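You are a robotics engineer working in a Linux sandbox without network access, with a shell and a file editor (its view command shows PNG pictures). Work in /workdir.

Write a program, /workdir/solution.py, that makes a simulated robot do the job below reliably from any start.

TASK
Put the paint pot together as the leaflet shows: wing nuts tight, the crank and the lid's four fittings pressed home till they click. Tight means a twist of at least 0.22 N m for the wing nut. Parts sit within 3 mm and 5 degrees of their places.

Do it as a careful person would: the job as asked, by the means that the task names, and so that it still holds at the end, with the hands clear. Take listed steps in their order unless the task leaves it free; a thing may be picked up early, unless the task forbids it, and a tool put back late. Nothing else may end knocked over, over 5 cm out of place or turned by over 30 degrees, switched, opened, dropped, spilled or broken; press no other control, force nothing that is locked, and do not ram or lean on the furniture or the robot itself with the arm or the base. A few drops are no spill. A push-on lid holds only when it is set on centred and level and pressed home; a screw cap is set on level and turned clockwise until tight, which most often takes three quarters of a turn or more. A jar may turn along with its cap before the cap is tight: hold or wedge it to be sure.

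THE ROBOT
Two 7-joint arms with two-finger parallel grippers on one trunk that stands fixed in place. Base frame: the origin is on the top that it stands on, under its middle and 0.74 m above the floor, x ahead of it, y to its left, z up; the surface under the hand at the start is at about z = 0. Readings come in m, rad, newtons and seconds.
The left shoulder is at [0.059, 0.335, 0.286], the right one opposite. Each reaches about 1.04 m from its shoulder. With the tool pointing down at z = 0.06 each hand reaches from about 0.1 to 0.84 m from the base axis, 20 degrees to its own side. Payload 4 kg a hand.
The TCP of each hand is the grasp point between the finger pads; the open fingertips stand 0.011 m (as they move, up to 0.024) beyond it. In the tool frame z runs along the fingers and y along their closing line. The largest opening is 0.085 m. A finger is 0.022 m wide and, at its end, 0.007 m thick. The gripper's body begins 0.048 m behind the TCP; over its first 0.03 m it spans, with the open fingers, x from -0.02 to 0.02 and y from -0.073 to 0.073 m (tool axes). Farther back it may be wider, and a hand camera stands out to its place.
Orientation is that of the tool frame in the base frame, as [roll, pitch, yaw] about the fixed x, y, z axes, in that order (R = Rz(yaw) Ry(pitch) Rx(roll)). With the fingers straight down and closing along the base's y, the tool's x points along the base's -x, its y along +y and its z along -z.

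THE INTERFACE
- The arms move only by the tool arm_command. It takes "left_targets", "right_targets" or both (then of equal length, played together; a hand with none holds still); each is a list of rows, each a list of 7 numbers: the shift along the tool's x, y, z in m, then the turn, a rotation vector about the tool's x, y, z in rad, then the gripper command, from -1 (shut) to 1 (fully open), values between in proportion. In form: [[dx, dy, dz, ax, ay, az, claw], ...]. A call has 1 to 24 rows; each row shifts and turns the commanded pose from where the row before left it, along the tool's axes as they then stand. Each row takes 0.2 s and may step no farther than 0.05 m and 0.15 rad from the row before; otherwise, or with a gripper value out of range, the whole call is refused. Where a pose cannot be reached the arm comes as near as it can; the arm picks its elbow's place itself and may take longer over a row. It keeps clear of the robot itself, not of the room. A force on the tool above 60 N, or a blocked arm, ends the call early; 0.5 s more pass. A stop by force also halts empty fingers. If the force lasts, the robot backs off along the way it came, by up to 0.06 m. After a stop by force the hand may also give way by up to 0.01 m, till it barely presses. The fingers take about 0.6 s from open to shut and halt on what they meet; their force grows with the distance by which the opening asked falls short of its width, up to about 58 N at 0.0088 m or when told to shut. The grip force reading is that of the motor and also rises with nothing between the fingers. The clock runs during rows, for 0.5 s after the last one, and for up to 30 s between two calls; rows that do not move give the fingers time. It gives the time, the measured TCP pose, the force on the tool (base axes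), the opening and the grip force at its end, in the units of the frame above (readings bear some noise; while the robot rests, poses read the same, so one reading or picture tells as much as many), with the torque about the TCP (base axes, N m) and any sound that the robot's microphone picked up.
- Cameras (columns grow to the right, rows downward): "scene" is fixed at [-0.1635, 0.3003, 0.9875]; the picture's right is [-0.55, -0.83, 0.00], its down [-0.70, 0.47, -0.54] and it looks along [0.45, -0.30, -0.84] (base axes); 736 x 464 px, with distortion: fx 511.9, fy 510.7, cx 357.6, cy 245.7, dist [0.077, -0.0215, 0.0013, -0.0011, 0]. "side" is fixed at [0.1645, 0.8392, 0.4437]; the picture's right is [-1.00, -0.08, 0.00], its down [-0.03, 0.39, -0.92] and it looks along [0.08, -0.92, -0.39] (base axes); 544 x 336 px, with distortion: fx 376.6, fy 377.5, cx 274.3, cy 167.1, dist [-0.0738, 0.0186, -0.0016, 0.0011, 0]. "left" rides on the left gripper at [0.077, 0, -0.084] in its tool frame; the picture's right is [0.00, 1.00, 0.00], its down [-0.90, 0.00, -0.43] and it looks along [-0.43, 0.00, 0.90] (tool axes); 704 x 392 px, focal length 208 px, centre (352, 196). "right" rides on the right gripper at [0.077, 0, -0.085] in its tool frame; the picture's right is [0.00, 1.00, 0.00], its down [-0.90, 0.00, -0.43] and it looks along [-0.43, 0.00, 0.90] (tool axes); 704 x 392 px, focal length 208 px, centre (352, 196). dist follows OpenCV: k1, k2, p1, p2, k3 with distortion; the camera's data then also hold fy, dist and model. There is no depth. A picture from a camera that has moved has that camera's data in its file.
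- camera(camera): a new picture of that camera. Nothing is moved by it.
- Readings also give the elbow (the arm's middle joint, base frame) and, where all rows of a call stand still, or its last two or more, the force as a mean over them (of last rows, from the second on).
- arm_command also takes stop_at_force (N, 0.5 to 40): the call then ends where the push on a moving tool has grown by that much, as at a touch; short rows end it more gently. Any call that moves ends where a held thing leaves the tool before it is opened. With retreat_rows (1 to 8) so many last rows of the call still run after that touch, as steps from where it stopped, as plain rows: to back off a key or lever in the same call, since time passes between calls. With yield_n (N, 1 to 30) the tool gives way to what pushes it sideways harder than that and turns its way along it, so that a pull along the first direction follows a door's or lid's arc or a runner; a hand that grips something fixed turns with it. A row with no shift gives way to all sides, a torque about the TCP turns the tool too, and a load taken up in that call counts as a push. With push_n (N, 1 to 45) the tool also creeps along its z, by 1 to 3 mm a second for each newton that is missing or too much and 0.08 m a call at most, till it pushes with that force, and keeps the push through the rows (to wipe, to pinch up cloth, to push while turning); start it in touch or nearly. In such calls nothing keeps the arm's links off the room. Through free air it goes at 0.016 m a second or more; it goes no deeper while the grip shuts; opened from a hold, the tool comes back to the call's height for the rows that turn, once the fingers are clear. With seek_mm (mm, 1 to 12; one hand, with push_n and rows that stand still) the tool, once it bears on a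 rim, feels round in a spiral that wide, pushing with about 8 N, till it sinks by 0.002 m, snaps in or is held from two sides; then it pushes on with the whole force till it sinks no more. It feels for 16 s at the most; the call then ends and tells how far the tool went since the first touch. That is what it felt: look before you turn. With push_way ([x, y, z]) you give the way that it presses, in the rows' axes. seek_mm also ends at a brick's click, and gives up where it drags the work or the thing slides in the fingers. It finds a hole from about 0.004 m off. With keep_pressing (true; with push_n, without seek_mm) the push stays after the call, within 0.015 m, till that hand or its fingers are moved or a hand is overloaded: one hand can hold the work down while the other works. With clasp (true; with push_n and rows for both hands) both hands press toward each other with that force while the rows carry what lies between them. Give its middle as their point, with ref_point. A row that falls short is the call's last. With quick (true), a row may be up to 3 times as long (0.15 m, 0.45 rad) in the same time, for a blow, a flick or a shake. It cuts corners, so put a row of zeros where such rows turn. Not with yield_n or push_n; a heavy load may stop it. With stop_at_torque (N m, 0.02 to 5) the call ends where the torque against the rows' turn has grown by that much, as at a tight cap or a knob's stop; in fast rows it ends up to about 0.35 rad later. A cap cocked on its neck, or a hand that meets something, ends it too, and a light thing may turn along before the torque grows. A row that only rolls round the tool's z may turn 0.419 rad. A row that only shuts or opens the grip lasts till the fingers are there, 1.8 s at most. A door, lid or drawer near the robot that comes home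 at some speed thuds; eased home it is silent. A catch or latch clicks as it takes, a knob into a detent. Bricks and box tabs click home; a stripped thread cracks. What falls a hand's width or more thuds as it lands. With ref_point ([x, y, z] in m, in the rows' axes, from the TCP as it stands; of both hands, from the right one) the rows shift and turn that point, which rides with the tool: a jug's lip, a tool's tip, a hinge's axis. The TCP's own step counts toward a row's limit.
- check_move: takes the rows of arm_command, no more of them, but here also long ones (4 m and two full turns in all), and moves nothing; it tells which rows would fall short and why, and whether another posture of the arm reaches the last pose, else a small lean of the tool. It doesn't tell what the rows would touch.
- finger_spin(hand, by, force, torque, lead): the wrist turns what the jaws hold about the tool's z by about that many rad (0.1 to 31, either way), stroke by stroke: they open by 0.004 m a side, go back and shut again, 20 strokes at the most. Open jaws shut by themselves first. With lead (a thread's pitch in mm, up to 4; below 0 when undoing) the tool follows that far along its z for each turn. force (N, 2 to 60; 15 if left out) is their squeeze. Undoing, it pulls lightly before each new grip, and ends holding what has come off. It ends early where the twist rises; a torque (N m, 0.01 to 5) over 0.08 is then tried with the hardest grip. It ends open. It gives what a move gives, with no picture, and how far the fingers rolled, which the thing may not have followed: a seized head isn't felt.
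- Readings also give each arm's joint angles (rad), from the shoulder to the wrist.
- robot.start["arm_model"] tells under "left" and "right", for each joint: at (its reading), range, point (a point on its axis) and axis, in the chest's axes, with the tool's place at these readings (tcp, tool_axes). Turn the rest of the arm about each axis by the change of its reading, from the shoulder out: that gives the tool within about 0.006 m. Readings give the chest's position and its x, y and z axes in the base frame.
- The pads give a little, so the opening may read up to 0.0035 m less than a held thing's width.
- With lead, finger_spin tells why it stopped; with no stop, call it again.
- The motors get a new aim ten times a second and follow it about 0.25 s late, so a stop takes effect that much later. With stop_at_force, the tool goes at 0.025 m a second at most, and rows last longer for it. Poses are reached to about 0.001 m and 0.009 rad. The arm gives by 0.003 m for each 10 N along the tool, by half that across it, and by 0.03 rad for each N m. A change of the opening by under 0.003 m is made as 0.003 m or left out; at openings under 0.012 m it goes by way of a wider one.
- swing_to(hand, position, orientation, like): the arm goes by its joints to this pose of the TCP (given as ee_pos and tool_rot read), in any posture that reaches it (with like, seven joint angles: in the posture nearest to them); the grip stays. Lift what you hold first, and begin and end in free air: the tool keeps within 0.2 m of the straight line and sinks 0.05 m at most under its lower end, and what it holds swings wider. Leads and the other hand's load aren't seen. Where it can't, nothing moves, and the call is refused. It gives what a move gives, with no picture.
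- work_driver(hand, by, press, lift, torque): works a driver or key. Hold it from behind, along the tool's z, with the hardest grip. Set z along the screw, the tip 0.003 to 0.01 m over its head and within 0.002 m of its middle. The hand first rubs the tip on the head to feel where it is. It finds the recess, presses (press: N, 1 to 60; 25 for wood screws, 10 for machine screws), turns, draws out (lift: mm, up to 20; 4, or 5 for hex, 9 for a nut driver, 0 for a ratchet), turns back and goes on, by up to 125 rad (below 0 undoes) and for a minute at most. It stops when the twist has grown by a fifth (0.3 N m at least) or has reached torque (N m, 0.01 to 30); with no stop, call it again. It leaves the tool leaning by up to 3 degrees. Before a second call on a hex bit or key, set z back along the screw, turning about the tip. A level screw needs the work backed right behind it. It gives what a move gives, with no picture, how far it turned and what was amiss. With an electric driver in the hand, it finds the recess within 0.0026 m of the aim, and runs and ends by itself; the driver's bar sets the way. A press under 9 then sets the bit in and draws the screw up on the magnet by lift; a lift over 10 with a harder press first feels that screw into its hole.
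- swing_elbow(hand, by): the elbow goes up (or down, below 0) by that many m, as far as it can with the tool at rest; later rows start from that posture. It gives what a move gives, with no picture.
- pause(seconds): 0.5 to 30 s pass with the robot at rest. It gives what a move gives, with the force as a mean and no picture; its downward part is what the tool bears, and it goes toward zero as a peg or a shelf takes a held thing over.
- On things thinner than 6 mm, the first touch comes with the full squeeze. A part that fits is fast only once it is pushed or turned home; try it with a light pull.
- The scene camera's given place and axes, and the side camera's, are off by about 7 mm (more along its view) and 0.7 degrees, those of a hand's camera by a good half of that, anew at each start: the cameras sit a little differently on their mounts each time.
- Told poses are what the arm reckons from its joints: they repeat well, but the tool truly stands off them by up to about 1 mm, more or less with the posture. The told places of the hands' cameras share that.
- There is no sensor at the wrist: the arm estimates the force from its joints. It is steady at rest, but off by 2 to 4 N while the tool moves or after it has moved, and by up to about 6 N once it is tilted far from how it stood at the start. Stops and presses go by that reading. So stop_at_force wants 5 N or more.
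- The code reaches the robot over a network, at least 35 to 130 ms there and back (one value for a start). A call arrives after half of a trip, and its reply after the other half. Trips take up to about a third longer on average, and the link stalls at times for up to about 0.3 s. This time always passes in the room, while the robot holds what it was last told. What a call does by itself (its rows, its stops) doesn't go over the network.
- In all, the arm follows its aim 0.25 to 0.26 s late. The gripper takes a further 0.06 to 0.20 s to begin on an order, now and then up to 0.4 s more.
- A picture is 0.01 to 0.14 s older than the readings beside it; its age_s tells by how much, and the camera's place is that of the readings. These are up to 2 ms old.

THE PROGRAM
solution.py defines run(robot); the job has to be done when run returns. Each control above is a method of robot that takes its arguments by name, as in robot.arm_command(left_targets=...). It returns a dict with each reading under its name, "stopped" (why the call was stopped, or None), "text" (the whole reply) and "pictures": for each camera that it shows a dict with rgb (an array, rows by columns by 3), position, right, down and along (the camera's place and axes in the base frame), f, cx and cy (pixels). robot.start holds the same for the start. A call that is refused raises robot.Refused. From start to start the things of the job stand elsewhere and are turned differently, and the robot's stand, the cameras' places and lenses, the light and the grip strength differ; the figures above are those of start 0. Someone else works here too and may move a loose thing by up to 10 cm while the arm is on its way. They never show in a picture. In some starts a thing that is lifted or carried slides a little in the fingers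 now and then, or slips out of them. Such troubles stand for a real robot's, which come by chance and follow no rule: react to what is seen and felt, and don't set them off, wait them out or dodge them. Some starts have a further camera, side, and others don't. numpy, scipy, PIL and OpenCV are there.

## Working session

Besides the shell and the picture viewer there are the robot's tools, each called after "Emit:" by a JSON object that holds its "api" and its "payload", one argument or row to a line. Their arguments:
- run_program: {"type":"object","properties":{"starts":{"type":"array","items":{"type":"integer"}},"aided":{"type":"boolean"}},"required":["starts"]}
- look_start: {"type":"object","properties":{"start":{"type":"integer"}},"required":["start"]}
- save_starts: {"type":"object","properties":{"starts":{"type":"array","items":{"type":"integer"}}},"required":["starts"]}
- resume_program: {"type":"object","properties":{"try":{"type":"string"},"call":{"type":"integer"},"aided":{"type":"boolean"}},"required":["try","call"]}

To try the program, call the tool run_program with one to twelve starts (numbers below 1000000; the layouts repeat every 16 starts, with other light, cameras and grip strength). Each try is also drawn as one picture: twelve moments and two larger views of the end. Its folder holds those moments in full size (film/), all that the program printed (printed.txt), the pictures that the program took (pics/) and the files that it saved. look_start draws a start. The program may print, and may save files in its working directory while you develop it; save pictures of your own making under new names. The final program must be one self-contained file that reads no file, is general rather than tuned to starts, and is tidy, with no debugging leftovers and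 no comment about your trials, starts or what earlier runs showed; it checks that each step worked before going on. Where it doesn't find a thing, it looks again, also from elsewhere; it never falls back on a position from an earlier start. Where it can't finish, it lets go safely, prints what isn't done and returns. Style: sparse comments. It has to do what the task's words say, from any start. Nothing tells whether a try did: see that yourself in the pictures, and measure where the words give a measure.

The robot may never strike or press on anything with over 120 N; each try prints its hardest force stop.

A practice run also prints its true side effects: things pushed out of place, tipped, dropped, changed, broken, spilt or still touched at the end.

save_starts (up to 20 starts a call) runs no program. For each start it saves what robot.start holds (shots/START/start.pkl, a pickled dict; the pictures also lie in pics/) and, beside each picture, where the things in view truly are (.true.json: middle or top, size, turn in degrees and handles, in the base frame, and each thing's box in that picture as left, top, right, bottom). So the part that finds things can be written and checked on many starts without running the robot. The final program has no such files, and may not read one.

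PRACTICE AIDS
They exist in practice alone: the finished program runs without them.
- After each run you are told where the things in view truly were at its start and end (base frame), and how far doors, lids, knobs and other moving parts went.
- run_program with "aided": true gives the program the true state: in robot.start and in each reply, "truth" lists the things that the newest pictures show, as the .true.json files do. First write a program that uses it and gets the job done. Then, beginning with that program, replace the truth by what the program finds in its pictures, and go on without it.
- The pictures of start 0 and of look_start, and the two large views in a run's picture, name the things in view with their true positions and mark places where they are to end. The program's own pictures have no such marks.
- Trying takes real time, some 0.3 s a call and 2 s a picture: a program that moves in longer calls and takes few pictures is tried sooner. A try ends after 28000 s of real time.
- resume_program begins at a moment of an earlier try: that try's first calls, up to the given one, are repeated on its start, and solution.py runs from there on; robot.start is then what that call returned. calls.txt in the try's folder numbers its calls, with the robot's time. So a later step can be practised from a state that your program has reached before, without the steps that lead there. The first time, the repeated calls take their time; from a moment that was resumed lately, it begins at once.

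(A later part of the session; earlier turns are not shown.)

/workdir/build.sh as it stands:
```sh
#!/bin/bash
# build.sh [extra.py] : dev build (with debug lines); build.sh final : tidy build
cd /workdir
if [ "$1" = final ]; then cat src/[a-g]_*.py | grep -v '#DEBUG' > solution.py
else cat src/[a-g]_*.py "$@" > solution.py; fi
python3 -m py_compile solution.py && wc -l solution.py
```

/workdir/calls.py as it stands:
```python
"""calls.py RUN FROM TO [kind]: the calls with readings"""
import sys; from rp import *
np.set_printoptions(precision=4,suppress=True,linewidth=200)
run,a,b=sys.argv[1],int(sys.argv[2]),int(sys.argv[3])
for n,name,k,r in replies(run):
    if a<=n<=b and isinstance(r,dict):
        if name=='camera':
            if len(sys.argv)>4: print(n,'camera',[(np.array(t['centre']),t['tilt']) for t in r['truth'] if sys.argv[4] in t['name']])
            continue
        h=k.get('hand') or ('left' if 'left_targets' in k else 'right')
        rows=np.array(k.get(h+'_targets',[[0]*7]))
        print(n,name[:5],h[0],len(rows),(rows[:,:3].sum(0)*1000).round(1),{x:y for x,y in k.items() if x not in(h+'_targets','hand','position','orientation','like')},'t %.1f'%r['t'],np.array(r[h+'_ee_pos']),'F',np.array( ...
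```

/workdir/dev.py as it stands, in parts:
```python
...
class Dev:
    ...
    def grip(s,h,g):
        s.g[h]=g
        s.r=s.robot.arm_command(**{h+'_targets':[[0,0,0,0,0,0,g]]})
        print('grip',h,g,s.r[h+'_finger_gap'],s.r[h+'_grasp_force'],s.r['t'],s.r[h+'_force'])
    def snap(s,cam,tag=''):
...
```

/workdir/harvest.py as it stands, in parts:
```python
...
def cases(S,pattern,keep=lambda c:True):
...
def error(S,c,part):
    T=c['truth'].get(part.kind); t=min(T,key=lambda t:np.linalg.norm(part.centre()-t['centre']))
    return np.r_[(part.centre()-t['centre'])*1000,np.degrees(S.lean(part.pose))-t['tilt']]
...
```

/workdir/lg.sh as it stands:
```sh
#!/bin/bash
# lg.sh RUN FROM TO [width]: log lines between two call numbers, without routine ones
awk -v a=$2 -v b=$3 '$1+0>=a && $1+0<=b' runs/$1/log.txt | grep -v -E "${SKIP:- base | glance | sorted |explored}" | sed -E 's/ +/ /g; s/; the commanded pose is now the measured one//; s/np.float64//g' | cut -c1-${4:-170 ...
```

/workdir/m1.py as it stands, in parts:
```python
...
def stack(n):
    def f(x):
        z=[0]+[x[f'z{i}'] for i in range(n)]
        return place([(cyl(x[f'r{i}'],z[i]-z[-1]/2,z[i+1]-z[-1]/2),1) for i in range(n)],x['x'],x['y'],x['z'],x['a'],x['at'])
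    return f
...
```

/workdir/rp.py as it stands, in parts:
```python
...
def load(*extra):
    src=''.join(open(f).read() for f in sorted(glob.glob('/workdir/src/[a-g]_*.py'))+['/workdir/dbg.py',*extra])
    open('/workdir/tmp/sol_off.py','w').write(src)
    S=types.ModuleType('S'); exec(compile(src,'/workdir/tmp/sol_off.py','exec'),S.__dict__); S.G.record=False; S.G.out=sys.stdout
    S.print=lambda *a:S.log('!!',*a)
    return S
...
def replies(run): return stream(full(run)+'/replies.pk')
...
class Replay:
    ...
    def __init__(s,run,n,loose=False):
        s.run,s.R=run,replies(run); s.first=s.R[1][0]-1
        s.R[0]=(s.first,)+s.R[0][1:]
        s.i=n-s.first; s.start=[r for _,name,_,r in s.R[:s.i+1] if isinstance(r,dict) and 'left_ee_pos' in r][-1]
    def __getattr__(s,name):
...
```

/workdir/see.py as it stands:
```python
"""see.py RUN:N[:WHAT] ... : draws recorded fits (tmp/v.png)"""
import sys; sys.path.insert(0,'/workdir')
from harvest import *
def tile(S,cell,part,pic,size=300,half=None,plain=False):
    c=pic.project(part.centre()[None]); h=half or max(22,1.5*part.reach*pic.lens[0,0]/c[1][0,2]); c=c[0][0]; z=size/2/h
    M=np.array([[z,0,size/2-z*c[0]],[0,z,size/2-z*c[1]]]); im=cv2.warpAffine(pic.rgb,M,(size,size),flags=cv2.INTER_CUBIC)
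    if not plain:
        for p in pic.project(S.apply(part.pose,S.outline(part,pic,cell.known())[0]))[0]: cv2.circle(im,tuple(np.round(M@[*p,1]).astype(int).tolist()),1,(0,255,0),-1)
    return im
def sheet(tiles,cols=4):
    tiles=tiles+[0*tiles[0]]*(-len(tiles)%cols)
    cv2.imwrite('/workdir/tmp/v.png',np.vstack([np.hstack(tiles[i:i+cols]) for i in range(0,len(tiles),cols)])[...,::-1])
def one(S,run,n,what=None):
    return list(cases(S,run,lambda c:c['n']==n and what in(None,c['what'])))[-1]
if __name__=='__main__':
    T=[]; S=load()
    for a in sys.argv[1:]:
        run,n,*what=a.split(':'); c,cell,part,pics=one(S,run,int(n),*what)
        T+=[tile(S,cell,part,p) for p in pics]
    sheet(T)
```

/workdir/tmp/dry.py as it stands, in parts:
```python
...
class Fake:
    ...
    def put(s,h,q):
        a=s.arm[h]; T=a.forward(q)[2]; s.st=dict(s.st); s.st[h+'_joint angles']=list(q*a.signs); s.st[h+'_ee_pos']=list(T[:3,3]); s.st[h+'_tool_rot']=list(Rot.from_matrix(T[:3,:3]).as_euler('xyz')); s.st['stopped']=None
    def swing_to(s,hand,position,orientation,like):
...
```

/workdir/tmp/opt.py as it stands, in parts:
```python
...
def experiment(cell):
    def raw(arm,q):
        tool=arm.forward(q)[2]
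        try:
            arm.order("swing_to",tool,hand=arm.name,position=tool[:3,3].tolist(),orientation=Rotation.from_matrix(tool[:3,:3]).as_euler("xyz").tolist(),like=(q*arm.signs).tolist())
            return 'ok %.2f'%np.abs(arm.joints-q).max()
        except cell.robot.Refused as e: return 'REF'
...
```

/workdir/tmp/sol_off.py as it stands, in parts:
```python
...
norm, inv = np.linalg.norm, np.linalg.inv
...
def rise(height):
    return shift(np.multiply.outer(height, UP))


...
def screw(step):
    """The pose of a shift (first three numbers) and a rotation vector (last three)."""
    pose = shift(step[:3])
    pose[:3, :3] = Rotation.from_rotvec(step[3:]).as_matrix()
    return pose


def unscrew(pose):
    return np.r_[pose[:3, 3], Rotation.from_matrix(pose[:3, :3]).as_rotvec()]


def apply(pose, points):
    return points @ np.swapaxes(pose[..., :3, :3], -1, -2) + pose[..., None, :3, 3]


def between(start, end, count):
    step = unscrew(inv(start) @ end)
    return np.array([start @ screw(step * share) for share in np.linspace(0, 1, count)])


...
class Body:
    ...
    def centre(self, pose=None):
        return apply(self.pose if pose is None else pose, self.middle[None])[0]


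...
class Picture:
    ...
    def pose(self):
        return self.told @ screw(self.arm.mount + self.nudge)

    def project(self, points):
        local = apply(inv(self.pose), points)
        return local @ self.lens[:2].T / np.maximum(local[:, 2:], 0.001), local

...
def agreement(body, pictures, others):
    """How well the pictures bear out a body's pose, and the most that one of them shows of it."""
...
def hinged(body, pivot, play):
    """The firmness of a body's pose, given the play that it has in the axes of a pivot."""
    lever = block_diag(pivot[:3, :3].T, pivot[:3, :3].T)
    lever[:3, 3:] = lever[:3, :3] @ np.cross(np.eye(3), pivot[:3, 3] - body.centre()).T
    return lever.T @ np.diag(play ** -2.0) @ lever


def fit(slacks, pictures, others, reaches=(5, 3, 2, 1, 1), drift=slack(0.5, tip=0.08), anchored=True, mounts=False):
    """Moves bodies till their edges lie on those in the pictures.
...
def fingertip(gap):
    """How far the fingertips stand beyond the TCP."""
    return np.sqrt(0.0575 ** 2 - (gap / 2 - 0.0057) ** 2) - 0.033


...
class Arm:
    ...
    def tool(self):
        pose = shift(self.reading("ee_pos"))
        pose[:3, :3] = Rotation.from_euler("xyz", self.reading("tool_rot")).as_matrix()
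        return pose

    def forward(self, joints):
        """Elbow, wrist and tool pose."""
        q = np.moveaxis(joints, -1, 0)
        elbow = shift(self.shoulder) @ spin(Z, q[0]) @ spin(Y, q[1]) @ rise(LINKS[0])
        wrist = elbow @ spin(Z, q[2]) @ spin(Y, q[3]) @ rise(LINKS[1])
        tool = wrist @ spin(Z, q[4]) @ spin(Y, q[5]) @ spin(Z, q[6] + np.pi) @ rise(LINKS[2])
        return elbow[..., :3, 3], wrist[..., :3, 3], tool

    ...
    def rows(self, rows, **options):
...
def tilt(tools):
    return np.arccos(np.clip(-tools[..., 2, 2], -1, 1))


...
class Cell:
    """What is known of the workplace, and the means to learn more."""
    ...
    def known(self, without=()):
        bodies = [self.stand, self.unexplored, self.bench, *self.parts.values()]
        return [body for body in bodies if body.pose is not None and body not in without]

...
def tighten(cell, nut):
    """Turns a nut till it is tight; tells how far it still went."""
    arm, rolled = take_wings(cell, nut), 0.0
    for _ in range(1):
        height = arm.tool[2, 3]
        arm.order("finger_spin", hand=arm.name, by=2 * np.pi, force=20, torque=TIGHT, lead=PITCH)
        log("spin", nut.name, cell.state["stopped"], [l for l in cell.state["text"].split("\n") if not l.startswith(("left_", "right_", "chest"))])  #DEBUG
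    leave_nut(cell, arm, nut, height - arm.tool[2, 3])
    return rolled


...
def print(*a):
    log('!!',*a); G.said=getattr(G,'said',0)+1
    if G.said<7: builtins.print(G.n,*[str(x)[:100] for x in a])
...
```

Emit:
{"api": "run_program", "payload": {
  "starts": [5],
  "aided": true
}}

```text
start 5: the program ran to its end; ended at 88 s after 14 calls; force stops 0; side effects: none; picture: runs/027_start5/film.png
truly, at the start (base frame, m): pot liner middle [0.405, -0.345, 0.061], turned -90.0 degrees; paint stirrer middle [0.226, -0.348, 0.089], turned -151.0 degrees; lid gasket middle [0.25, -0.475, 0.025], turned -90.0 degrees; pot lid middle [0.38, 0.085, 0.04], turned -90.0 degrees; nylon washer middle [0.195, 0.005, 0.023], turned -90.0 degrees; nylon washer middle [0.195, 0.06, 0.023], turned -90.0 degrees; nylon washer middle [0.195, 0.115, 0.023], turned -90.0 degrees; wing nut middle [0.2, 0.155, 0.02], turned -178.0 degrees; wing nut middle [0.226, 0.316, 0.02], turned -74.0 degrees; wing nut middle [0.183, -0.137, 0.02], turned 171.0 degrees; pressure gauge middle [0.168, 0.24, 0.032], turned 75.0 degrees; relief valve middle [0.339, 0.324, 0.02], turned -159.0 degrees; air coupler middle [0.268, 0.267, 0.021], turned 79.0 degrees; pickup tube middle [0.405, -0.485, 0.072], turned -90.0 degrees; stirrer crank middle [0.409, 0.318, 0.021], turned -46.0 degrees; leaflet middle [0.602, -0.145, 0.145], turned -90.0 degrees
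truly, at the end (base frame, m): pot liner middle [0.405, -0.345, 0.061], turned -90.0 degrees; paint stirrer middle [0.226, -0.348, 0.089], turned -151.0 degrees; lid gasket middle [0.25, -0.475, 0.025], turned -90.0 degrees; pot lid middle [0.38, 0.085, 0.04], turned -90.0 degrees; nylon washer middle [0.195, 0.005, 0.023], turned -90.0 degrees; nylon washer middle [0.195, 0.06, 0.023], turned -90.0 degrees; nylon washer middle [0.195, 0.115, 0.023], turned -90.0 degrees; wing nut middle [0.2, 0.155, 0.02], turned -178.0 degrees; wing nut middle [0.226, 0.316, 0.02], turned -74.0 degrees; wing nut middle [0.183, -0.137, 0.02], turned 171.0 degrees; pressure gauge middle [0.168, 0.24, 0.032], turned 75.0 degrees; relief valve middle [0.339, 0.324, 0.02], turned -159.0 degrees; air coupler middle [0.268, 0.267, 0.021], turned 79.0 degrees; pickup tube middle [0.405, -0.485, 0.072], turned -90.0 degrees; stirrer crank middle [0.409, 0.318, 0.021], turned -46.0 degrees; paint pot middle [0.32, -0.145, 0.078], turned -90.0 degrees
whole ok 0.02
whole ok 0.01
whole ok 0.07
whole ok 0.01
steps done 0 t 88.4 cpu 1
```

```bash
cd /workdir && cat > tmp/t.py <<'EOF'
import sys; sys.path.insert(0,'/workdir')
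from rp import *
np.set_printoptions(precision=2,suppress=True,linewidth=200)
S=load(); rows=[]
for run in sorted(glob.glob('runs/026_*')):
    last=None
    for n,name,k,r in replies(run):
        if name=='swing_to' and last[k['hand']+'_grasp_force']>20 and last[k['hand']+'_finger_gap']>0.002:
            cell=S.Cell(types.SimpleNamespace(start=last)); arm=cell.arms[k['hand']=='right']
            goal=np.array(k['like'])*arm.signs; J=np.linspace(arm.joints,goal,30); T=arm.forward(J)[2]
            up=T[0,:3,:3].T@S.UP; tip=np.degrees(np.arccos(np.clip((T[:,:3,:3]@up)[:,2],-1,1)))
            B=S.between(T[0],T[-1],30); off=max(np.linalg.norm(S.unscrew(S.inv(a)@b)[3:]) for a,b in zip(T,B))
            rows.append((isinstance(r,str),run[-1],n,tip.max(),tip[-1],np.degrees(off),np.degrees(np.linalg.norm(S.unscrew(S.inv(T[0])@T[-1])[3:])),np.abs(goal-arm.joints).max(),np.degrees(S.tilt(T)).max()))
        if isinstance(r,dict) and 'left_ee_pos' in r: last=r
for r in sorted(rows,key=lambda r:-r[3])[:45]: print('REF' if r[0] else '   ',r[1],r[2],'tipmax %.0f end %.0f off %.0f turn %.0f joint %.1f tilt %.0f'%r[3:])
EOF
python3 tmp/t.py; python3 calls.py 026_start5 342 348 | cut -c1-150
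```

```text
    1 552 tipmax 116 end 116 off 35 turn 119 joint 1.8 tilt 75
    5 612 tipmax 116 end 116 off 35 turn 116 joint 1.9 tilt 75
    2 636 tipmax 90 end 90 off 34 turn 96 joint 2.0 tilt 46
REF 0 604 tipmax 90 end 90 off 9 turn 158 joint 2.2 tilt 60
REF 0 601 tipmax 90 end 90 off 11 turn 158 joint 2.4 tilt 60
    1 666 tipmax 90 end 90 off 11 turn 137 joint 1.7 tilt 60
    4 372 tipmax 90 end 90 off 24 turn 103 joint 1.8 tilt 46
REF 0 599 tipmax 90 end 90 off 11 turn 158 joint 2.3 tilt 60
    2 427 tipmax 90 end 90 off 176 turn 136 joint 2.2 tilt 75
REF 0 597 tipmax 90 end 90 off 15 turn 158 joint 2.6 tilt 60
REF 5 346 tipmax 90 end 90 off 4 turn 161 joint 2.5 tilt 46
REF 5 447 tipmax 90 end 90 off 23 turn 159 joint 2.5 tilt 75
    5 348 tipmax 90 end 90 off 4 turn 161 joint 2.7 tilt 45
REF 5 344 tipmax 90 end 90 off 5 turn 161 joint 2.4 tilt 46
REF 5 445 tipmax 90 end 90 off 25 turn 159 joint 2.7 tilt 75
    5 452 tipmax 90 end 90 off 31 turn 94 joint 1.8 tilt 75
REF 5 449 tipmax 90 end 90 off 24 turn 159 joint 2.5 tilt 75
    0 373 tipmax 90 end 90 off 21 turn 99 joint 1.1 tilt 75
    1 394 tipmax 90 end 90 off 25 turn 117 joint 2.4 tilt 60
REF 2 525 tipmax 90 end 90 off 23 turn 174 joint 2.4 tilt 75
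    2 528 tipmax 90 end 90 off 17 turn 174 joint 2.0 tilt 75
REF 2 523 tipmax 90 end 90 off 20 turn 174 joint 2.2 tilt 75
    5 986 tipmax 86 end 86 off 5 turn 173 joint 2.1 tilt 45
REF 5 472 tipmax 73 end 73 off 12 turn 134 joint 0.9 tilt 85
    0 608 tipmax 69 end 69 off 5 turn 105 joint 1.8 tilt 60
    0 492 tipmax 61 end 61 off 9 turn 89 joint 1.0 tilt 50
    5 1097 tipmax 59 end 59 off 8 turn 59 joint 0.7 tilt 45
    0 607 tipmax 58 end 58 off 1 turn 60 joint 0.8 tilt 44
    2 896 tipmax 56 end 56 off 19 turn 56 joint 1.5 tilt 60
    5 917 tipmax 47 end 47 off 9 turn 53 joint 1.4 tilt 30
    5 916 tipmax 45 end 45 off 4 turn 119 joint 1.3 tilt 60
    0 493 tipmax 44 end 44 off 2 turn 55 joint 0.9 tilt 75
REF 5 470 tipmax 43 end 43 off 16 turn 138 joint 2.1 tilt 80
REF 5 465 tipmax 43 end 43 off 15 turn 137 joint 2.0 tilt 80
REF 5 467 tipmax 43 end 43 off 15 turn 138 joint 2.0 tilt 80
    5 464 tipmax 39 end 39 off 10 turn 49 joint 1.3 tilt 75
REF 5 461 tipmax 36 end 35 off 14 turn 74 joint 1.6 tilt 75
    2 897 tipmax 34 end 34 off 4 turn 35 joint 0.7 tilt 30
    5 1096 tipmax 32 end 32 off 13 turn 78 joint 1.4 tilt 45
    5 585 tipmax 30 end 30 off 4 turn 78 joint 1.1 tilt 34
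    5 475 tipmax 23 end 23 off 5 turn 36 joint 0.9 tilt 80
    5 474 tipmax 20 end 20 off 4 turn 107 joint 1.2 tilt 60
    0 348 tipmax 20 end 19 off 6 turn 146 joint 3.1 tilt 15
    5 1045 tipmax 12 end 1 off 13 turn 89 joint 2.8 tilt 15
    4 110 tipmax 8 end 0 off 8 turn 117 joint 1.5 tilt 8
342 arm_c r 3 [ -0.3  -0.3 -84.6] {} t 652.9 [ 0.1818 -0.0606  0.0986] F [ 0.2  1.2 -3.8] gap 0.0368 
343 swing r 1 [0 0 0] {} t 655.1 [ 0.1841 -0.0557  0.2721] F [ 0.6  1.7 -2.6] gap 0.0368 
345 arm_c r 2 [ 27.8  -5.2 -28.3] {'stop_at_force': 12} t 657.5 [ 0.184  -0.0559  0.3118] F [ 1.6  0.9 -1.7] gap 0.0368 
347 arm_c r 2 [ 28.   -5.2 -27.7] {'stop_at_force': 12} t 659.2 [ 0.1839 -0.0564  0.3337] F [ 1.1  0.3 -3.1] gap 0.0368 
348 swing r 1 [0 0 0] {} t 668.0 [ 0.2396 -0.1263  0.1969] F [ 0.6  1.1 -3. ] gap 0.0368 
```

```bash
cd /workdir && cat > tmp/t.py <<'EOF'
import sys; sys.path.insert(0,'/workdir')
from harvest import *
S=load(); S.log=lambda *a:0
seen={}
for c,cell,part,P in cases(S,'026_start*',lambda c:c['what']=='held' and not any(k in c['name'] for k in('liner','stirrer','lid'))):
    key=(c['run'],c['name'],c['nominal'].tobytes())
    if key in seen: continue
    seen[key]=1
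    arm=P[1].arm; pads=arm.tool@S.rise(S.fingertip(arm.gap)-0.006); part.pose=before=arm.tool@c['nominal']; nom=error(S,c,part); known=cell.known()
    S.fit({part:S.hinged(part,pads,S.FIRM_GRIP)},P,known,(3,2,1,1)); firm=S.agreement(part,P,known)[0]; ef=error(S,c,part)
    best=(0,)
    for k in range(12):
        part.pose=pads@S.screw(cell.random.normal(size=6)*S.LOOSE_GRIP*(k/8)**.5)@S.inv(pads)@before
        S.fit({part:S.hinged(part,pads,S.LOOSE_GRIP)},P,known,(6,4,2,1)); S.fit({part:S.hinged(part,pads,S.LOOSE_GRIP)},P,known,(1,1))
        m=S.agreement(part,P,known)[0]
        if m>best[0]: best=(m,S.unscrew(S.inv(pads)@part.pose@S.inv(before)@pads)/np.repeat([S.MM,S.DEG],3),error(S,c,part))
    d=np.linalg.norm(P[0].pose[:3,3]-part.centre())
    print(c['run'][-1],c['n'],'%-8s'%c['name'],'d%.2f'%d,'nom',nom.round(1),'firm %.2f'%firm,ef[:3].round(1),'loose %+.2f'%(best[0]-firm),best[1].round(0),best[2].round(1))
EOF
python3 tmp/t.py | sed -E 's/ +/ /g; s/\. /  /g; s/ +/ /g' | sort -k3,3 | grep -v washer
```

```text
2 904 coupler d0.18 nom [ 0.2 -0.5 0.1 0.4] firm 0.73 [-0.4 0.1 0.5] loose -0.00 [-1 -0 -0 0 -1 0.] [-0.4 0.2 0.8 1.6]
5 927 coupler d0.17 nom [ 1 0 -1.6 -0.8] firm 0.53 [ 0.7 -0.3 -0.8] loose +0.13 [-0 -1 -3 -3 -2 -5.] [-0.2 -0.3 1.5 0.5]
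5 1104 crank d0.18 nom [ 0.6 -0.5 0 0.3] firm 0.50 [-0.1 -0.2 0.8] loose +0.14 [ 3 -0 0 -1 2 5.] [-1 -0.5 0.9 3.8]
0 157 gasket d0.29 nom [ 5.8 1.3 -0.5 0.3] firm 0.34 [ 5.2 0.8 -1.3] loose +0.20 [-4 -0 4 -1 2 1.] [ 1.1 0.2 -3.8 1.9]
1 181 gasket d0.23 nom [ 0.6 0.2 1.3 -0.6] firm 0.58 [-0.4 -0.6 0.3] loose +0.02 [-1 0 3 -1 -0 -2.] [-0.4 -0.8 -0.4 0 ]
2 188 gasket d0.25 nom [-3 -5.8 -0.6 -1.8] firm 0.43 [-2.5 -4.9 -0.1] loose +0.22 [ 4 -1 0 -1 -2 -3.] [ 0 0.4 0.3 -0 ]
4 154 gasket d0.22 nom [-0.6 -0.8 0.4 0.5] firm 0.58 [-0.2 -0.2 -0.4] loose +0.03 [ 1 -0 2 1 0 -1.] [-0.3 -0.1 -1.2 0.7]
5 149 gasket d0.21 nom [-0.8 2.2 -0.3 0.5] firm 0.37 [-1.1 0.2 -0.5] loose +0.20 [-0 1 3 -2 2 -3.] [-1.6 -1 -1 3.2]
5 1052 gauge d0.19 nom [-0.6 -0.4 -0.1 -0.6] firm 0.59 [-1.2 0.4 -1.6] loose +0.02 [-0 0 2 0 -2 -3.] [-0.4 0.1 -2.4 0.5]
0 380 nut 1 d0.18 nom [-0.1 0.5 1.2 -1.7] firm 0.75 [ 0.3 -0.4 -0.1] loose +0.03 [ 1 -0 1 -2 -1 -0.] [ 0.4 -0.4 0 -0.8]
0 499 nut 2 d0.18 nom [ 0.1 0.1 1.7 -0.9] firm 0.54 [-0.1 0.2 1 ] loose +0.11 [ 2 -1 -0 1 -6 1.] [-0.3 0.5 0.2 4.9]
0 615 nut 3 d0.17 nom [ 0.1 -0.2 -1 -2.6] firm 0.54 [ 0 -0.3 0.1] loose +0.07 [-1 -0 -1 -2 -2 -1.] [-0 -0.4 0.9 -0.2]
1 402 nut 1 d0.18 nom [ 0.4 -0.3 1.4 -0.6] firm 0.75 [ 0.4 -0.7 0.5] loose -0.00 [ 1 -0 1 1 -1 1.] [ 0.4 -0.8 0.6 -0.2]
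1 560 nut 2 d0.18 nom [ 0.4 0.1 0.9 -1.8] firm 0.66 [ 1 -0.1 -0.1] loose +0.08 [ 1 -0 0 -1 -6 -1.] [0.3 0.2 0.1 3.8]
1 673 nut 3 d0.17 nom [ 0.2 0.4 0.5 -1.8] firm 0.69 [-0.6 -0.4 0.3] loose +0.08 [ 0 0 1 -1 3 -2.] [-0.7 -0.3 0.4 1.7]
2 434 nut 1 d0.19 nom [-0.5 -0.2 1.1 -0.8] firm 0.81 [-0.4 0.3 0.8] loose +0.02 [ 0 -0 -0 -0 2 -1.] [-0.4 0.3 1 0.6]
2 535 nut 2 d0.18 nom [-0.4 0.1 0.7 0.1] firm 0.79 [ 0.5 -0.5 0.2] loose +0.01 [ 0 -0 1 -1 -0 1.] [ 0.8 -0.6 0.3 1 ]
2 643 nut 3 d0.18 nom [-0.2 0.1 0.2 -1.8] firm 0.78 [-0.3 0.3 -0.2] loose +0.03 [-0 -0 0 -1 3 0.] [-0.2 0.1 -0.1 0.6]
4 379 nut 1 d0.18 nom [ 0.6 0.3 -0.8 0.3] firm 0.74 [ 0.7 0.4 -0.1] loose +0.02 [ 1 -0 -1 -1 0 -0.] [0.7 0.2 0.1 0.9]
5 354 nut 1 d0.25 nom [ 0.9 -0.1 -0.8 -2.8] firm 0.61 [ 0.9 -0.8 -0.8] loose +0.05 [ 0 -0 2 3 -7 1.] [ 0.7 -1.8 -1.7 3.8]
5 459 nut 2 d0.17 nom [-0.3 0.2 1.8 -1.6] firm 0.57 [-0.6 0.6 1.9] loose +0.11 [ 1 0 -0 -0 9 -1.] [-0.1 -0.1 3 6.9]
5 619 nut 3 d0.17 nom [ 0.1 -0 -0.4 -0.5] firm 0.63 [0.4 0.6 0.5] loose +0.12 [ 3 0 0 0 -3 1.] [-0.2 1.1 1.7 2.8]
2 831 tube d0.19 nom [ 0.1 0.1 -0.5 -0.7] firm 0.73 [0.4 0.6 0 ] loose +0.02 [ 0 0 -1 -0 -0 1.] [ 0.4 0.5 0.4 -0.3]
5 858 tube d0.20 nom [ 0.4 -1.9 0.8 0.3] firm 0.56 [-0.3 -1.9 0.9] loose +0.07 [-1 1 0 -0 1 -3.] [-0.4 -1.8 0.3 1.4]
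5 993 valve d0.17 nom [ 0.6 0.8 -1.2 -0.9] firm 0.64 [-0 0.1 -1.8] loose +0.06 [ 0 0 1 -4 2 -4.] [-1.2 1.3 -1.3 5.2]
```

```bash
cd /workdir && for a in "026_start1 217 256" "026_start2 224 290" "026_start4 193 231"; do echo $a; SKIP="sorted|glance|CHECK|gripped|hover" ./lg.sh $a 200 | sed -E 's/\[\[.*\]\] //; s/^ ?([0-9]+) [0-9]+ [0-9]+/\1/; s/slid \[[^]]*\]//' | grep -v -E "base pot" | cut -c1-110; done
```

```text
026_start1 217 256
217 held lid [ 0.369 -0.145 0.226] 0.74  err [-0.1 0.3 0.5] tilt 0/0
221 held lid [ 0.371 -0.146 0.201] 0.77  err [ 0. 0.5 -0.2] tilt 1/0
223 lowered lid above -3.3 [ 0.5 0.4 -4.4] False
226 held lid [ 0.371 -0.146 0.167] 0.78  err [-0.4 -0.4 0.2] tilt 0/0
228 lowered lid above 22.5 [ 0.9 2.1 -4.5] True
229 lowered lid above 22.1 [ 0.2 3.4 -6. ] True
234 held lid [ 0.371 -0.146 0.202] 0.77  err [-0.6 -0.1 -0.2] tilt 3/3
237 held lid [ 0.372 -0.146 0.202] 0.77  err [-0.3 0.3 0.1] tilt 0/0
239 lowered lid above -3.5 [ 1.5 1. -4.4] False
243 held lid [ 0.371 -0.147 0.167] 0.78  err [-0.6 0.1 0.3] tilt 0/0
245 lowered lid above 22.4 [-0.1 1.5 -4.8] True
246 lowered lid above 18.1 [-0.8 0.1 -4.5] True
247 >> arm_command [] stopped in row 10 (left hand): it sank and bears again, or is held from two sides
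247 seek t: 448.8
248 lowered lid above -1.0 [1.9 0.1 1.4] False
254 sits lid [ 0.37 -0.145 0.136] 0.77 err [ 0.1 -0.3 0. ] tilt 0/0
254 holds lid aside 1.3 high 0.3 lean 0.2
026_start2 224 290
224 held lid [ 0.37 -0.045 0.227] 0.75  err [-0.1 -0.2 0.1] tilt 0/0
228 held lid [ 0.37 -0.043 0.202] 0.76  err [-0.4 -0.5 -0.1] tilt 0/0
231 held lid [ 0.371 -0.045 0.203] 0.76  err [-0.2 -0.7 0.1] tilt 0/0
233 lowered lid above -3.1 [-0.9 -0.3 -4.2] False
236 held lid [ 0.37 -0.045 0.17 ] 0.76  err [ 0.1 -0.7 0.5] tilt 0/0
238 lowered lid above -3.3 [-1.3 -2.1 -0.4] False
244 sits lid [ 0.371 -0.045 0.136] 0.75 err [ 0.1 -0. 0.2] tilt 0/0
244 holds lid aside 0.9 high -3.1 lean 0.2
251 confirm lid [ 0.371 -0.045 0.136] 0.84 err [-0.2 -0.4 -0.1] tilt 0/0
251 holds lid aside 0.6 high -3.4 lean 0.2
251 pick lid right cost 0.8 tilts [0. 0.] open 46 touch False
267 held lid [ 0.371 -0.045 0.229] 0.79  err [ 0.7 -0.1 -0.2] tilt 0/0
271 held lid [ 0.372 -0.044 0.203] 0.78  err [-0.3 0.5 -0.2] tilt 0/0
273 lowered lid above -3.2 [ 1. -0.8 -3.6] False
276 held lid [ 0.37 -0.044 0.167] 0.76  err [ 0.3 0.2 -0.7] tilt 0/0
279 held lid [ 0.369 -0.045 0.168] 0.76  err [ 0.3 0.2 -0.3] tilt 0/0
281 lowered lid above -1.8 [-0.7 0.7 -1.5] False
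287 sits lid [ 0.37 -0.045 0.136] 0.76 err [ 0.1 1.2 -0.4] tilt 0/0
287 holds lid aside 0.4 high -1.5 lean 0.3
026_start4 193 231
193 held lid [ 0.37 -0.145 0.225] 0.69  err [ 1.2 -0.5 0.3] tilt 0/0
197 held lid [ 0.37 -0.147 0.202] 0.73  err [0.1 0.4 0.5] tilt 0/0
199 lowered lid above -3.7 [ 0.8 0.1 -4. ] False
202 held lid [ 0.371 -0.146 0.167] 0.75  err [ 0.7 -0.2 0.2] tilt 0/0
204 lowered lid above 22.3 [ 0.6 0.9 -5.2] True
205 lowered lid above 18.7 [-0.8 0.6 -3.5] True
209 held lid [ 0.37 -0.147 0.201] 0.72  err [0.2 0.6 0.2] tilt 4/3
212 held lid [ 0.371 -0.148 0.202] 0.73  err [0.7 0.4 0.4] tilt 0/0
214 lowered lid above -2.5 [ 0.5 1.6 -3. ] False
217 held lid [ 0.371 -0.146 0.168] 0.75  err [ 0.1 0.6 -0.1] tilt 0/0
219 lowered lid above 23.8 [-0.3 1.6 -2.8] True
220 lowered lid above 23.0 [-1.5 3.4 -2.9] True
221 >> arm_command [] stopped in row 10 (left hand): it sank and bears again, or is held from two sides
221 seek t: 416.2
222 lowered lid above -1.1 [1.3 1.6 1.1] False
228 sits lid [ 0.37 -0.145 0.136] 0.76 err [-0.2 -0.1 -0.3] tilt 0/0
228 holds lid aside 2.2 high -0.5 lean 0.3
```

```bash
cd /workdir && ./lg.sh 026_start4 450 470 200 | cut -c1-150; python3 - <<'EOF'
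from see import *
S=load(); T=[]
for n in (457,463):
    c,cell,part,pics=one(S,'026_start4',n,'confirm'); T+=[tile(S,cell,part,p,half=50) for p in pics]
    print(part.pose.round(3),cell.bench.pose[:3,3],[t for t in c['truth']['nut'] if abs(t['centre'][1]-0.056)<0.01])
sheet(T)
EOF
```

```text
 457 826 106 confirm nut 2 [0.19 0.057 0.01 ] 0.75 [[0.69, 0.78], [0.82, 0.67]] err [-0.3 0.6 -0.3] tilt 90/91
 457 826 106 holds nut 2 aside 264.1 high -125.2 lean 90.0
 457 826 108 !! nut 2: no grasp reaches the nut 2
 457 826 108 == CHECK nut 2 1
 463 838 109 confirm nut 2 [0.19 0.057 0.01 ] 0.84 [[0.9, 0.68], [0.85, 0.79]] err [-0. 0.7 -0.4] tilt 90/91
 463 838 109 holds nut 2 aside 264.0 high -125.3 lean 90.0
 463 838 110 !! nut 2: no grasp reaches the nut 2
 463 838 110 == CHECK nut 2 2
 469 846 112 confirm nut 2 [0.19 0.057 0.01 ] 0.85 [[0.83, 0.79], [0.92, 0.65]] err [-0. 0.7 -0.4] tilt 90/91
 469 846 112 holds nut 2 aside 263.9 high -125.2 lean 90.0
 469 846 113 !! nut 2: no grasp reaches the nut 2
 469 846 113 == CHECK nut 2 3
[[-0.907 -0.42  -0.019  0.19 ]
 [-0.018 -0.008  1.     0.046]
 [-0.42   0.908 -0.     0.01 ]
 [ 0.     0.     0.     1.   ]] [ 0.3698 -0.1448  0.    ] [{'name': 'wing nut', 'centre': [0.19, 0.056, 0.01], 'size': [0.037, 0.016, 0.022], 'yaw': -178.0, 'tilt': 91, 'foot_top_z': [-0.005, 0.025]}]
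[[-0.909 -0.415 -0.036  0.19 ]
 [-0.033 -0.015  0.999  0.046]
 [-0.416  0.909 -0.     0.01 ]
 [ 0.     0.     0.     1.   ]] [ 0.3698 -0.1448  0.    ] [{'name': 'wing nut', 'centre': [0.19, 0.056, 0.01], 'size': [0.037, 0.016, 0.022], 'yaw': -178.0, 'tilt': 91, 'foot_top_z': [-0.005, 0.025]}]
```

View /workdir/tmp/v.png

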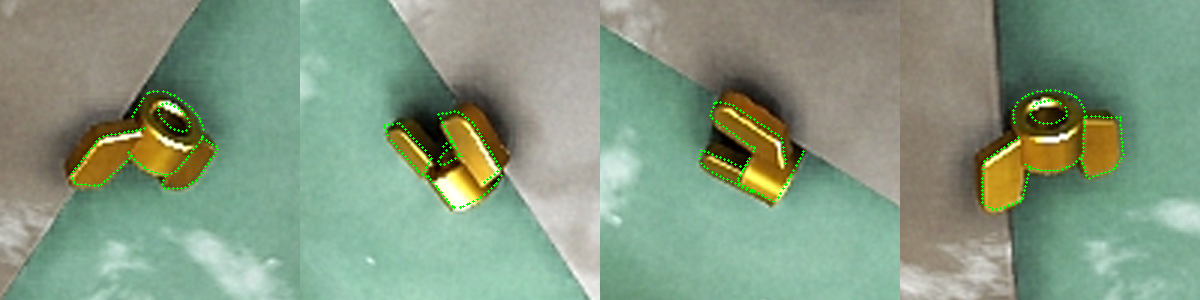

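```bash
cd /workdir && python3 - <<'EOF'
from rp import *
for run in ('026_start5','026_start2'):
  last=None
  for n,name,k,r in replies(run):
    if name=='finger_spin':
        h=k['hand']; L=[l for l in r['text'].split('\n') if not l.startswith(('left_','right_','chest','t:'))]
        print(n,'%.0fs'%(r['t']-last['t']),'dz %.1f'%((r[h+'_ee_pos'][2]-last[h+'_ee_pos'][2])*1000),r[h+'_torque'],r[h+'_finger_gap'],[l[:330] for l in L][:2] if n in(738,771,782,793,785,796,807) else L[0][:100],[ (t['centre'][2],t['yaw']) for t in r['truth'] if t['name']=='wing nut'] if 0 else '')
    if isinstance(r,dict) and 'left_ee_pos' in r: last=r
EOF
grep stroke runs/026_start5/log.txt | grep -v spin | head -11 | cut -c1-120
```

```text
738 23s dz -0.3 [-0.12, -0.32, -0.16] 0.054 ['fingers rolled: 6.283', 'strokes: 3'] 
749 23s dz -1.2 [0.25, -0.28, 0.0] 0.054 fingers rolled: 6.283 
760 24s dz -0.5 [-0.02, 0.1, -0.1] 0.054 fingers rolled: 6.283 
771 13s dz 0.1 [-0.13, -0.02, 0.14] 0.054 ['fingers rolled: 0.192', 'strokes: 2'] 
782 12s dz 0.6 [-0.07, 0.0, -0.19] 0.054 ['fingers rolled: 0.192', 'strokes: 2'] 
793 12s dz 0.5 [0.09, 0.15, 0.02] 0.054 ['fingers rolled: 0.367', 'strokes: 2'] 
722 23s dz -1.2 [0.36, -0.02, 0.03] 0.054 fingers rolled: 6.283 
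763 23s dz -1.5 [0.16, 0.04, 0.03] 0.054 fingers rolled: 6.283 
774 23s dz -0.8 [-0.04, 0.04, 0.11] 0.054 fingers rolled: 6.283 
785 12s dz 0.1 [0.15, -0.24, 0.07] 0.054 ['fingers rolled: 0.017', 'strokes: 2'] 
796 12s dz 0.2 [0.13, 0.13, 0.1] 0.054 ['fingers rolled: 0.035', 'strokes: 2'] 
807 13s dz 0.5 [0.0, 0.11, 0.06] 0.054 ['fingers rolled: 0.367', 'strokes: 2'] 
 377   700  125 stroke 1 gap 0.04 [-0.22 -0.03 -0.03] [ 2.9  4.2 -0.7] None
 382   709  125 stroke 2 gap 0.04 [ 0.15 -0.22  0.17] [2.5 2.7 0.6] None
 387   719  125 stroke 3 gap 0.04 [-0.12 -0.11 -0.07] [ 2.6  3.4 -0.2] None
 392   728  125 stroke 4 gap 0.04 [ 0.23 -0.16 -0.06] [ 2.4  0.2 -0.3] None
 397   737  125 stroke 5 gap 0.04 [ 0.07 -0.25  0.01] [-0.2  2.9 -1.2] None
 402   748  125 stroke 6 gap 0.04 [-0.18 -0.16 -0.08] [ 2.4  5.6 -5.6] None
 407   758  125 stroke 7 gap 0.04 [ 0.22 -0.06 -0.06] [ 2.3  1.3 -3.4] None
 412   767  125 stroke 8 gap 0.04 [ 0.09  0.18 -0.03] [ 3.3  1.7 -1.1] None
 417   776  125 stroke 9 gap 0.04 [ 0.13 -0.14 -0.14] [ 1.6  2.1 -1. ] None
 422   786  125 stroke 10 gap 0.04 [-0.09 -0.11 -0.16] [ 2.4  2.9 -1.6] None
 521   952  135 stroke 1 gap 0.04 [-0.07  0.04  0.09] [-0.1  4.5 -2.2] None
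```

```bash
cd /workdir && python3 - <<'EOF'
from rp import *
for run,a,b in (('026_start5',355,812),('026_start2',700,815)):
  prev=None
  for n,name,k,r in replies(run):
    if a<n<b and name=='camera':
        T=sorted([(round(t['centre'][0]+t['centre'][1]*.1,2),t['centre'][2],t['yaw']) for t in r['truth'] if t['name']=='wing nut' and t['centre'][2]>0.13 and t['centre'][2]<.15])
        if T!=prev and (len(T)==3 or n<440): print(n,[t[1:] for t in T]); prev=T
    if name=='finger_spin': print(n,'spin',k['hand'],r[k['hand']+'_joint angles'][6],last[k['hand']+'_joint angles'][6])
    if isinstance(r,dict) and 'left_ee_pos' in r: last=r
EOF
```

```text
357 []
365 [(0.146, -1.0)]
428 [(0.14, -3.0)]
630 [(0.14, -3.0), (0.146, -152.0), (0.14, 35.0)]
724 [(0.14, -4.0), (0.14, -151.0), (0.14, 35.0)]
738 spin left 0.213 -2.494
745 [(0.139, -4.0), (0.14, -151.0), (0.14, 35.0)]
749 spin right -1.197 1.686
756 [(0.139, -4.0), (0.14, -151.0), (0.138, 35.0)]
760 spin right -1.19 1.768
767 [(0.139, -4.0), (0.139, -151.0), (0.138, 35.0)]
771 spin right 0.269 0.663
778 [(0.138, -28.0), (0.139, -151.0), (0.138, 35.0)]
782 spin right 1.274 1.574
789 [(0.138, -28.0), (0.139, -151.0), (0.138, 17.0)]
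793 spin right 1.381 1.822
798 [(0.138, -28.0), (0.138, -179.0), (0.138, 17.0)]
718 [(0.14, -18.0), (0.14, -151.0), (0.14, 61.0)]
722 spin right -1.948 0.909
729 [(0.138, -18.0), (0.14, -151.0), (0.14, 61.0)]
763 spin right -0.965 1.881
770 [(0.138, -18.0), (0.14, -151.0), (0.138, 61.0)]
774 spin right -1.367 1.477
781 [(0.138, -18.0), (0.139, -151.0), (0.138, 61.0)]
785 spin left -2.119 -2.25
792 [(0.138, -27.0), (0.139, -151.0), (0.138, 61.0)]
796 spin right 1.679 1.833
803 [(0.138, -27.0), (0.139, -151.0), (0.138, 49.0)]
807 spin right 0.977 1.538
812 [(0.138, -27.0), (0.138, 173.0), (0.138, 49.0)]
```

```bash
cd /workdir && python3 - <<'EOF'
from see import *
S=load(); T=[]
c,cell,part,pics=one(S,'026_start5',1035,'confirm'); print(c['truth']['gauge'])
def flat(pic,centre,half,size=300):
    g=np.linspace(half,-half,size); P=np.stack(np.broadcast_arrays(g[:,None]+centre[0],g[None,:]+centre[1],centre[2]),-1)
    px=pic.project(P.reshape(-1,3))[0].reshape(size,size,2); return cv2.remap(pic.rgb,px.astype(np.float32),None,cv2.INTER_CUBIC)
T+=[flat(p,S.apply(part.pose,np.array([[0,0,0.04]]))[0],0.025) for p in pics]
c,cell,part,pics=one(S,'026_start5',1064,'sits'); print(c['truth']['gauge'])
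T+=[flat(pics[1],S.apply(part.pose,np.array([[0,0,0.04]]))[0],0.025)]
im=cv2.imread('start0/pics/000_scene.png')[...,::-1]
import glob; print(glob.glob('tmp/*leaf*'),glob.glob('pics/*')[:20])
sheet(T)
EOF
```

```text
[{'name': 'pressure gauge', 'centre': [0.168, 0.24, 0.032], 'size': [0.04, 0.04, 0.04], 'yaw': 75.0, 'tilt': 0, 'foot_top_z': [0.012, 0.052]}]
[{'name': 'pressure gauge', 'centre': [0.365, -0.147, 0.143], 'size': [0.04, 0.04, 0.04], 'yaw': 161.0, 'tilt': 0, 'foot_top_z': [0.123, 0.163]}]
[] []
```

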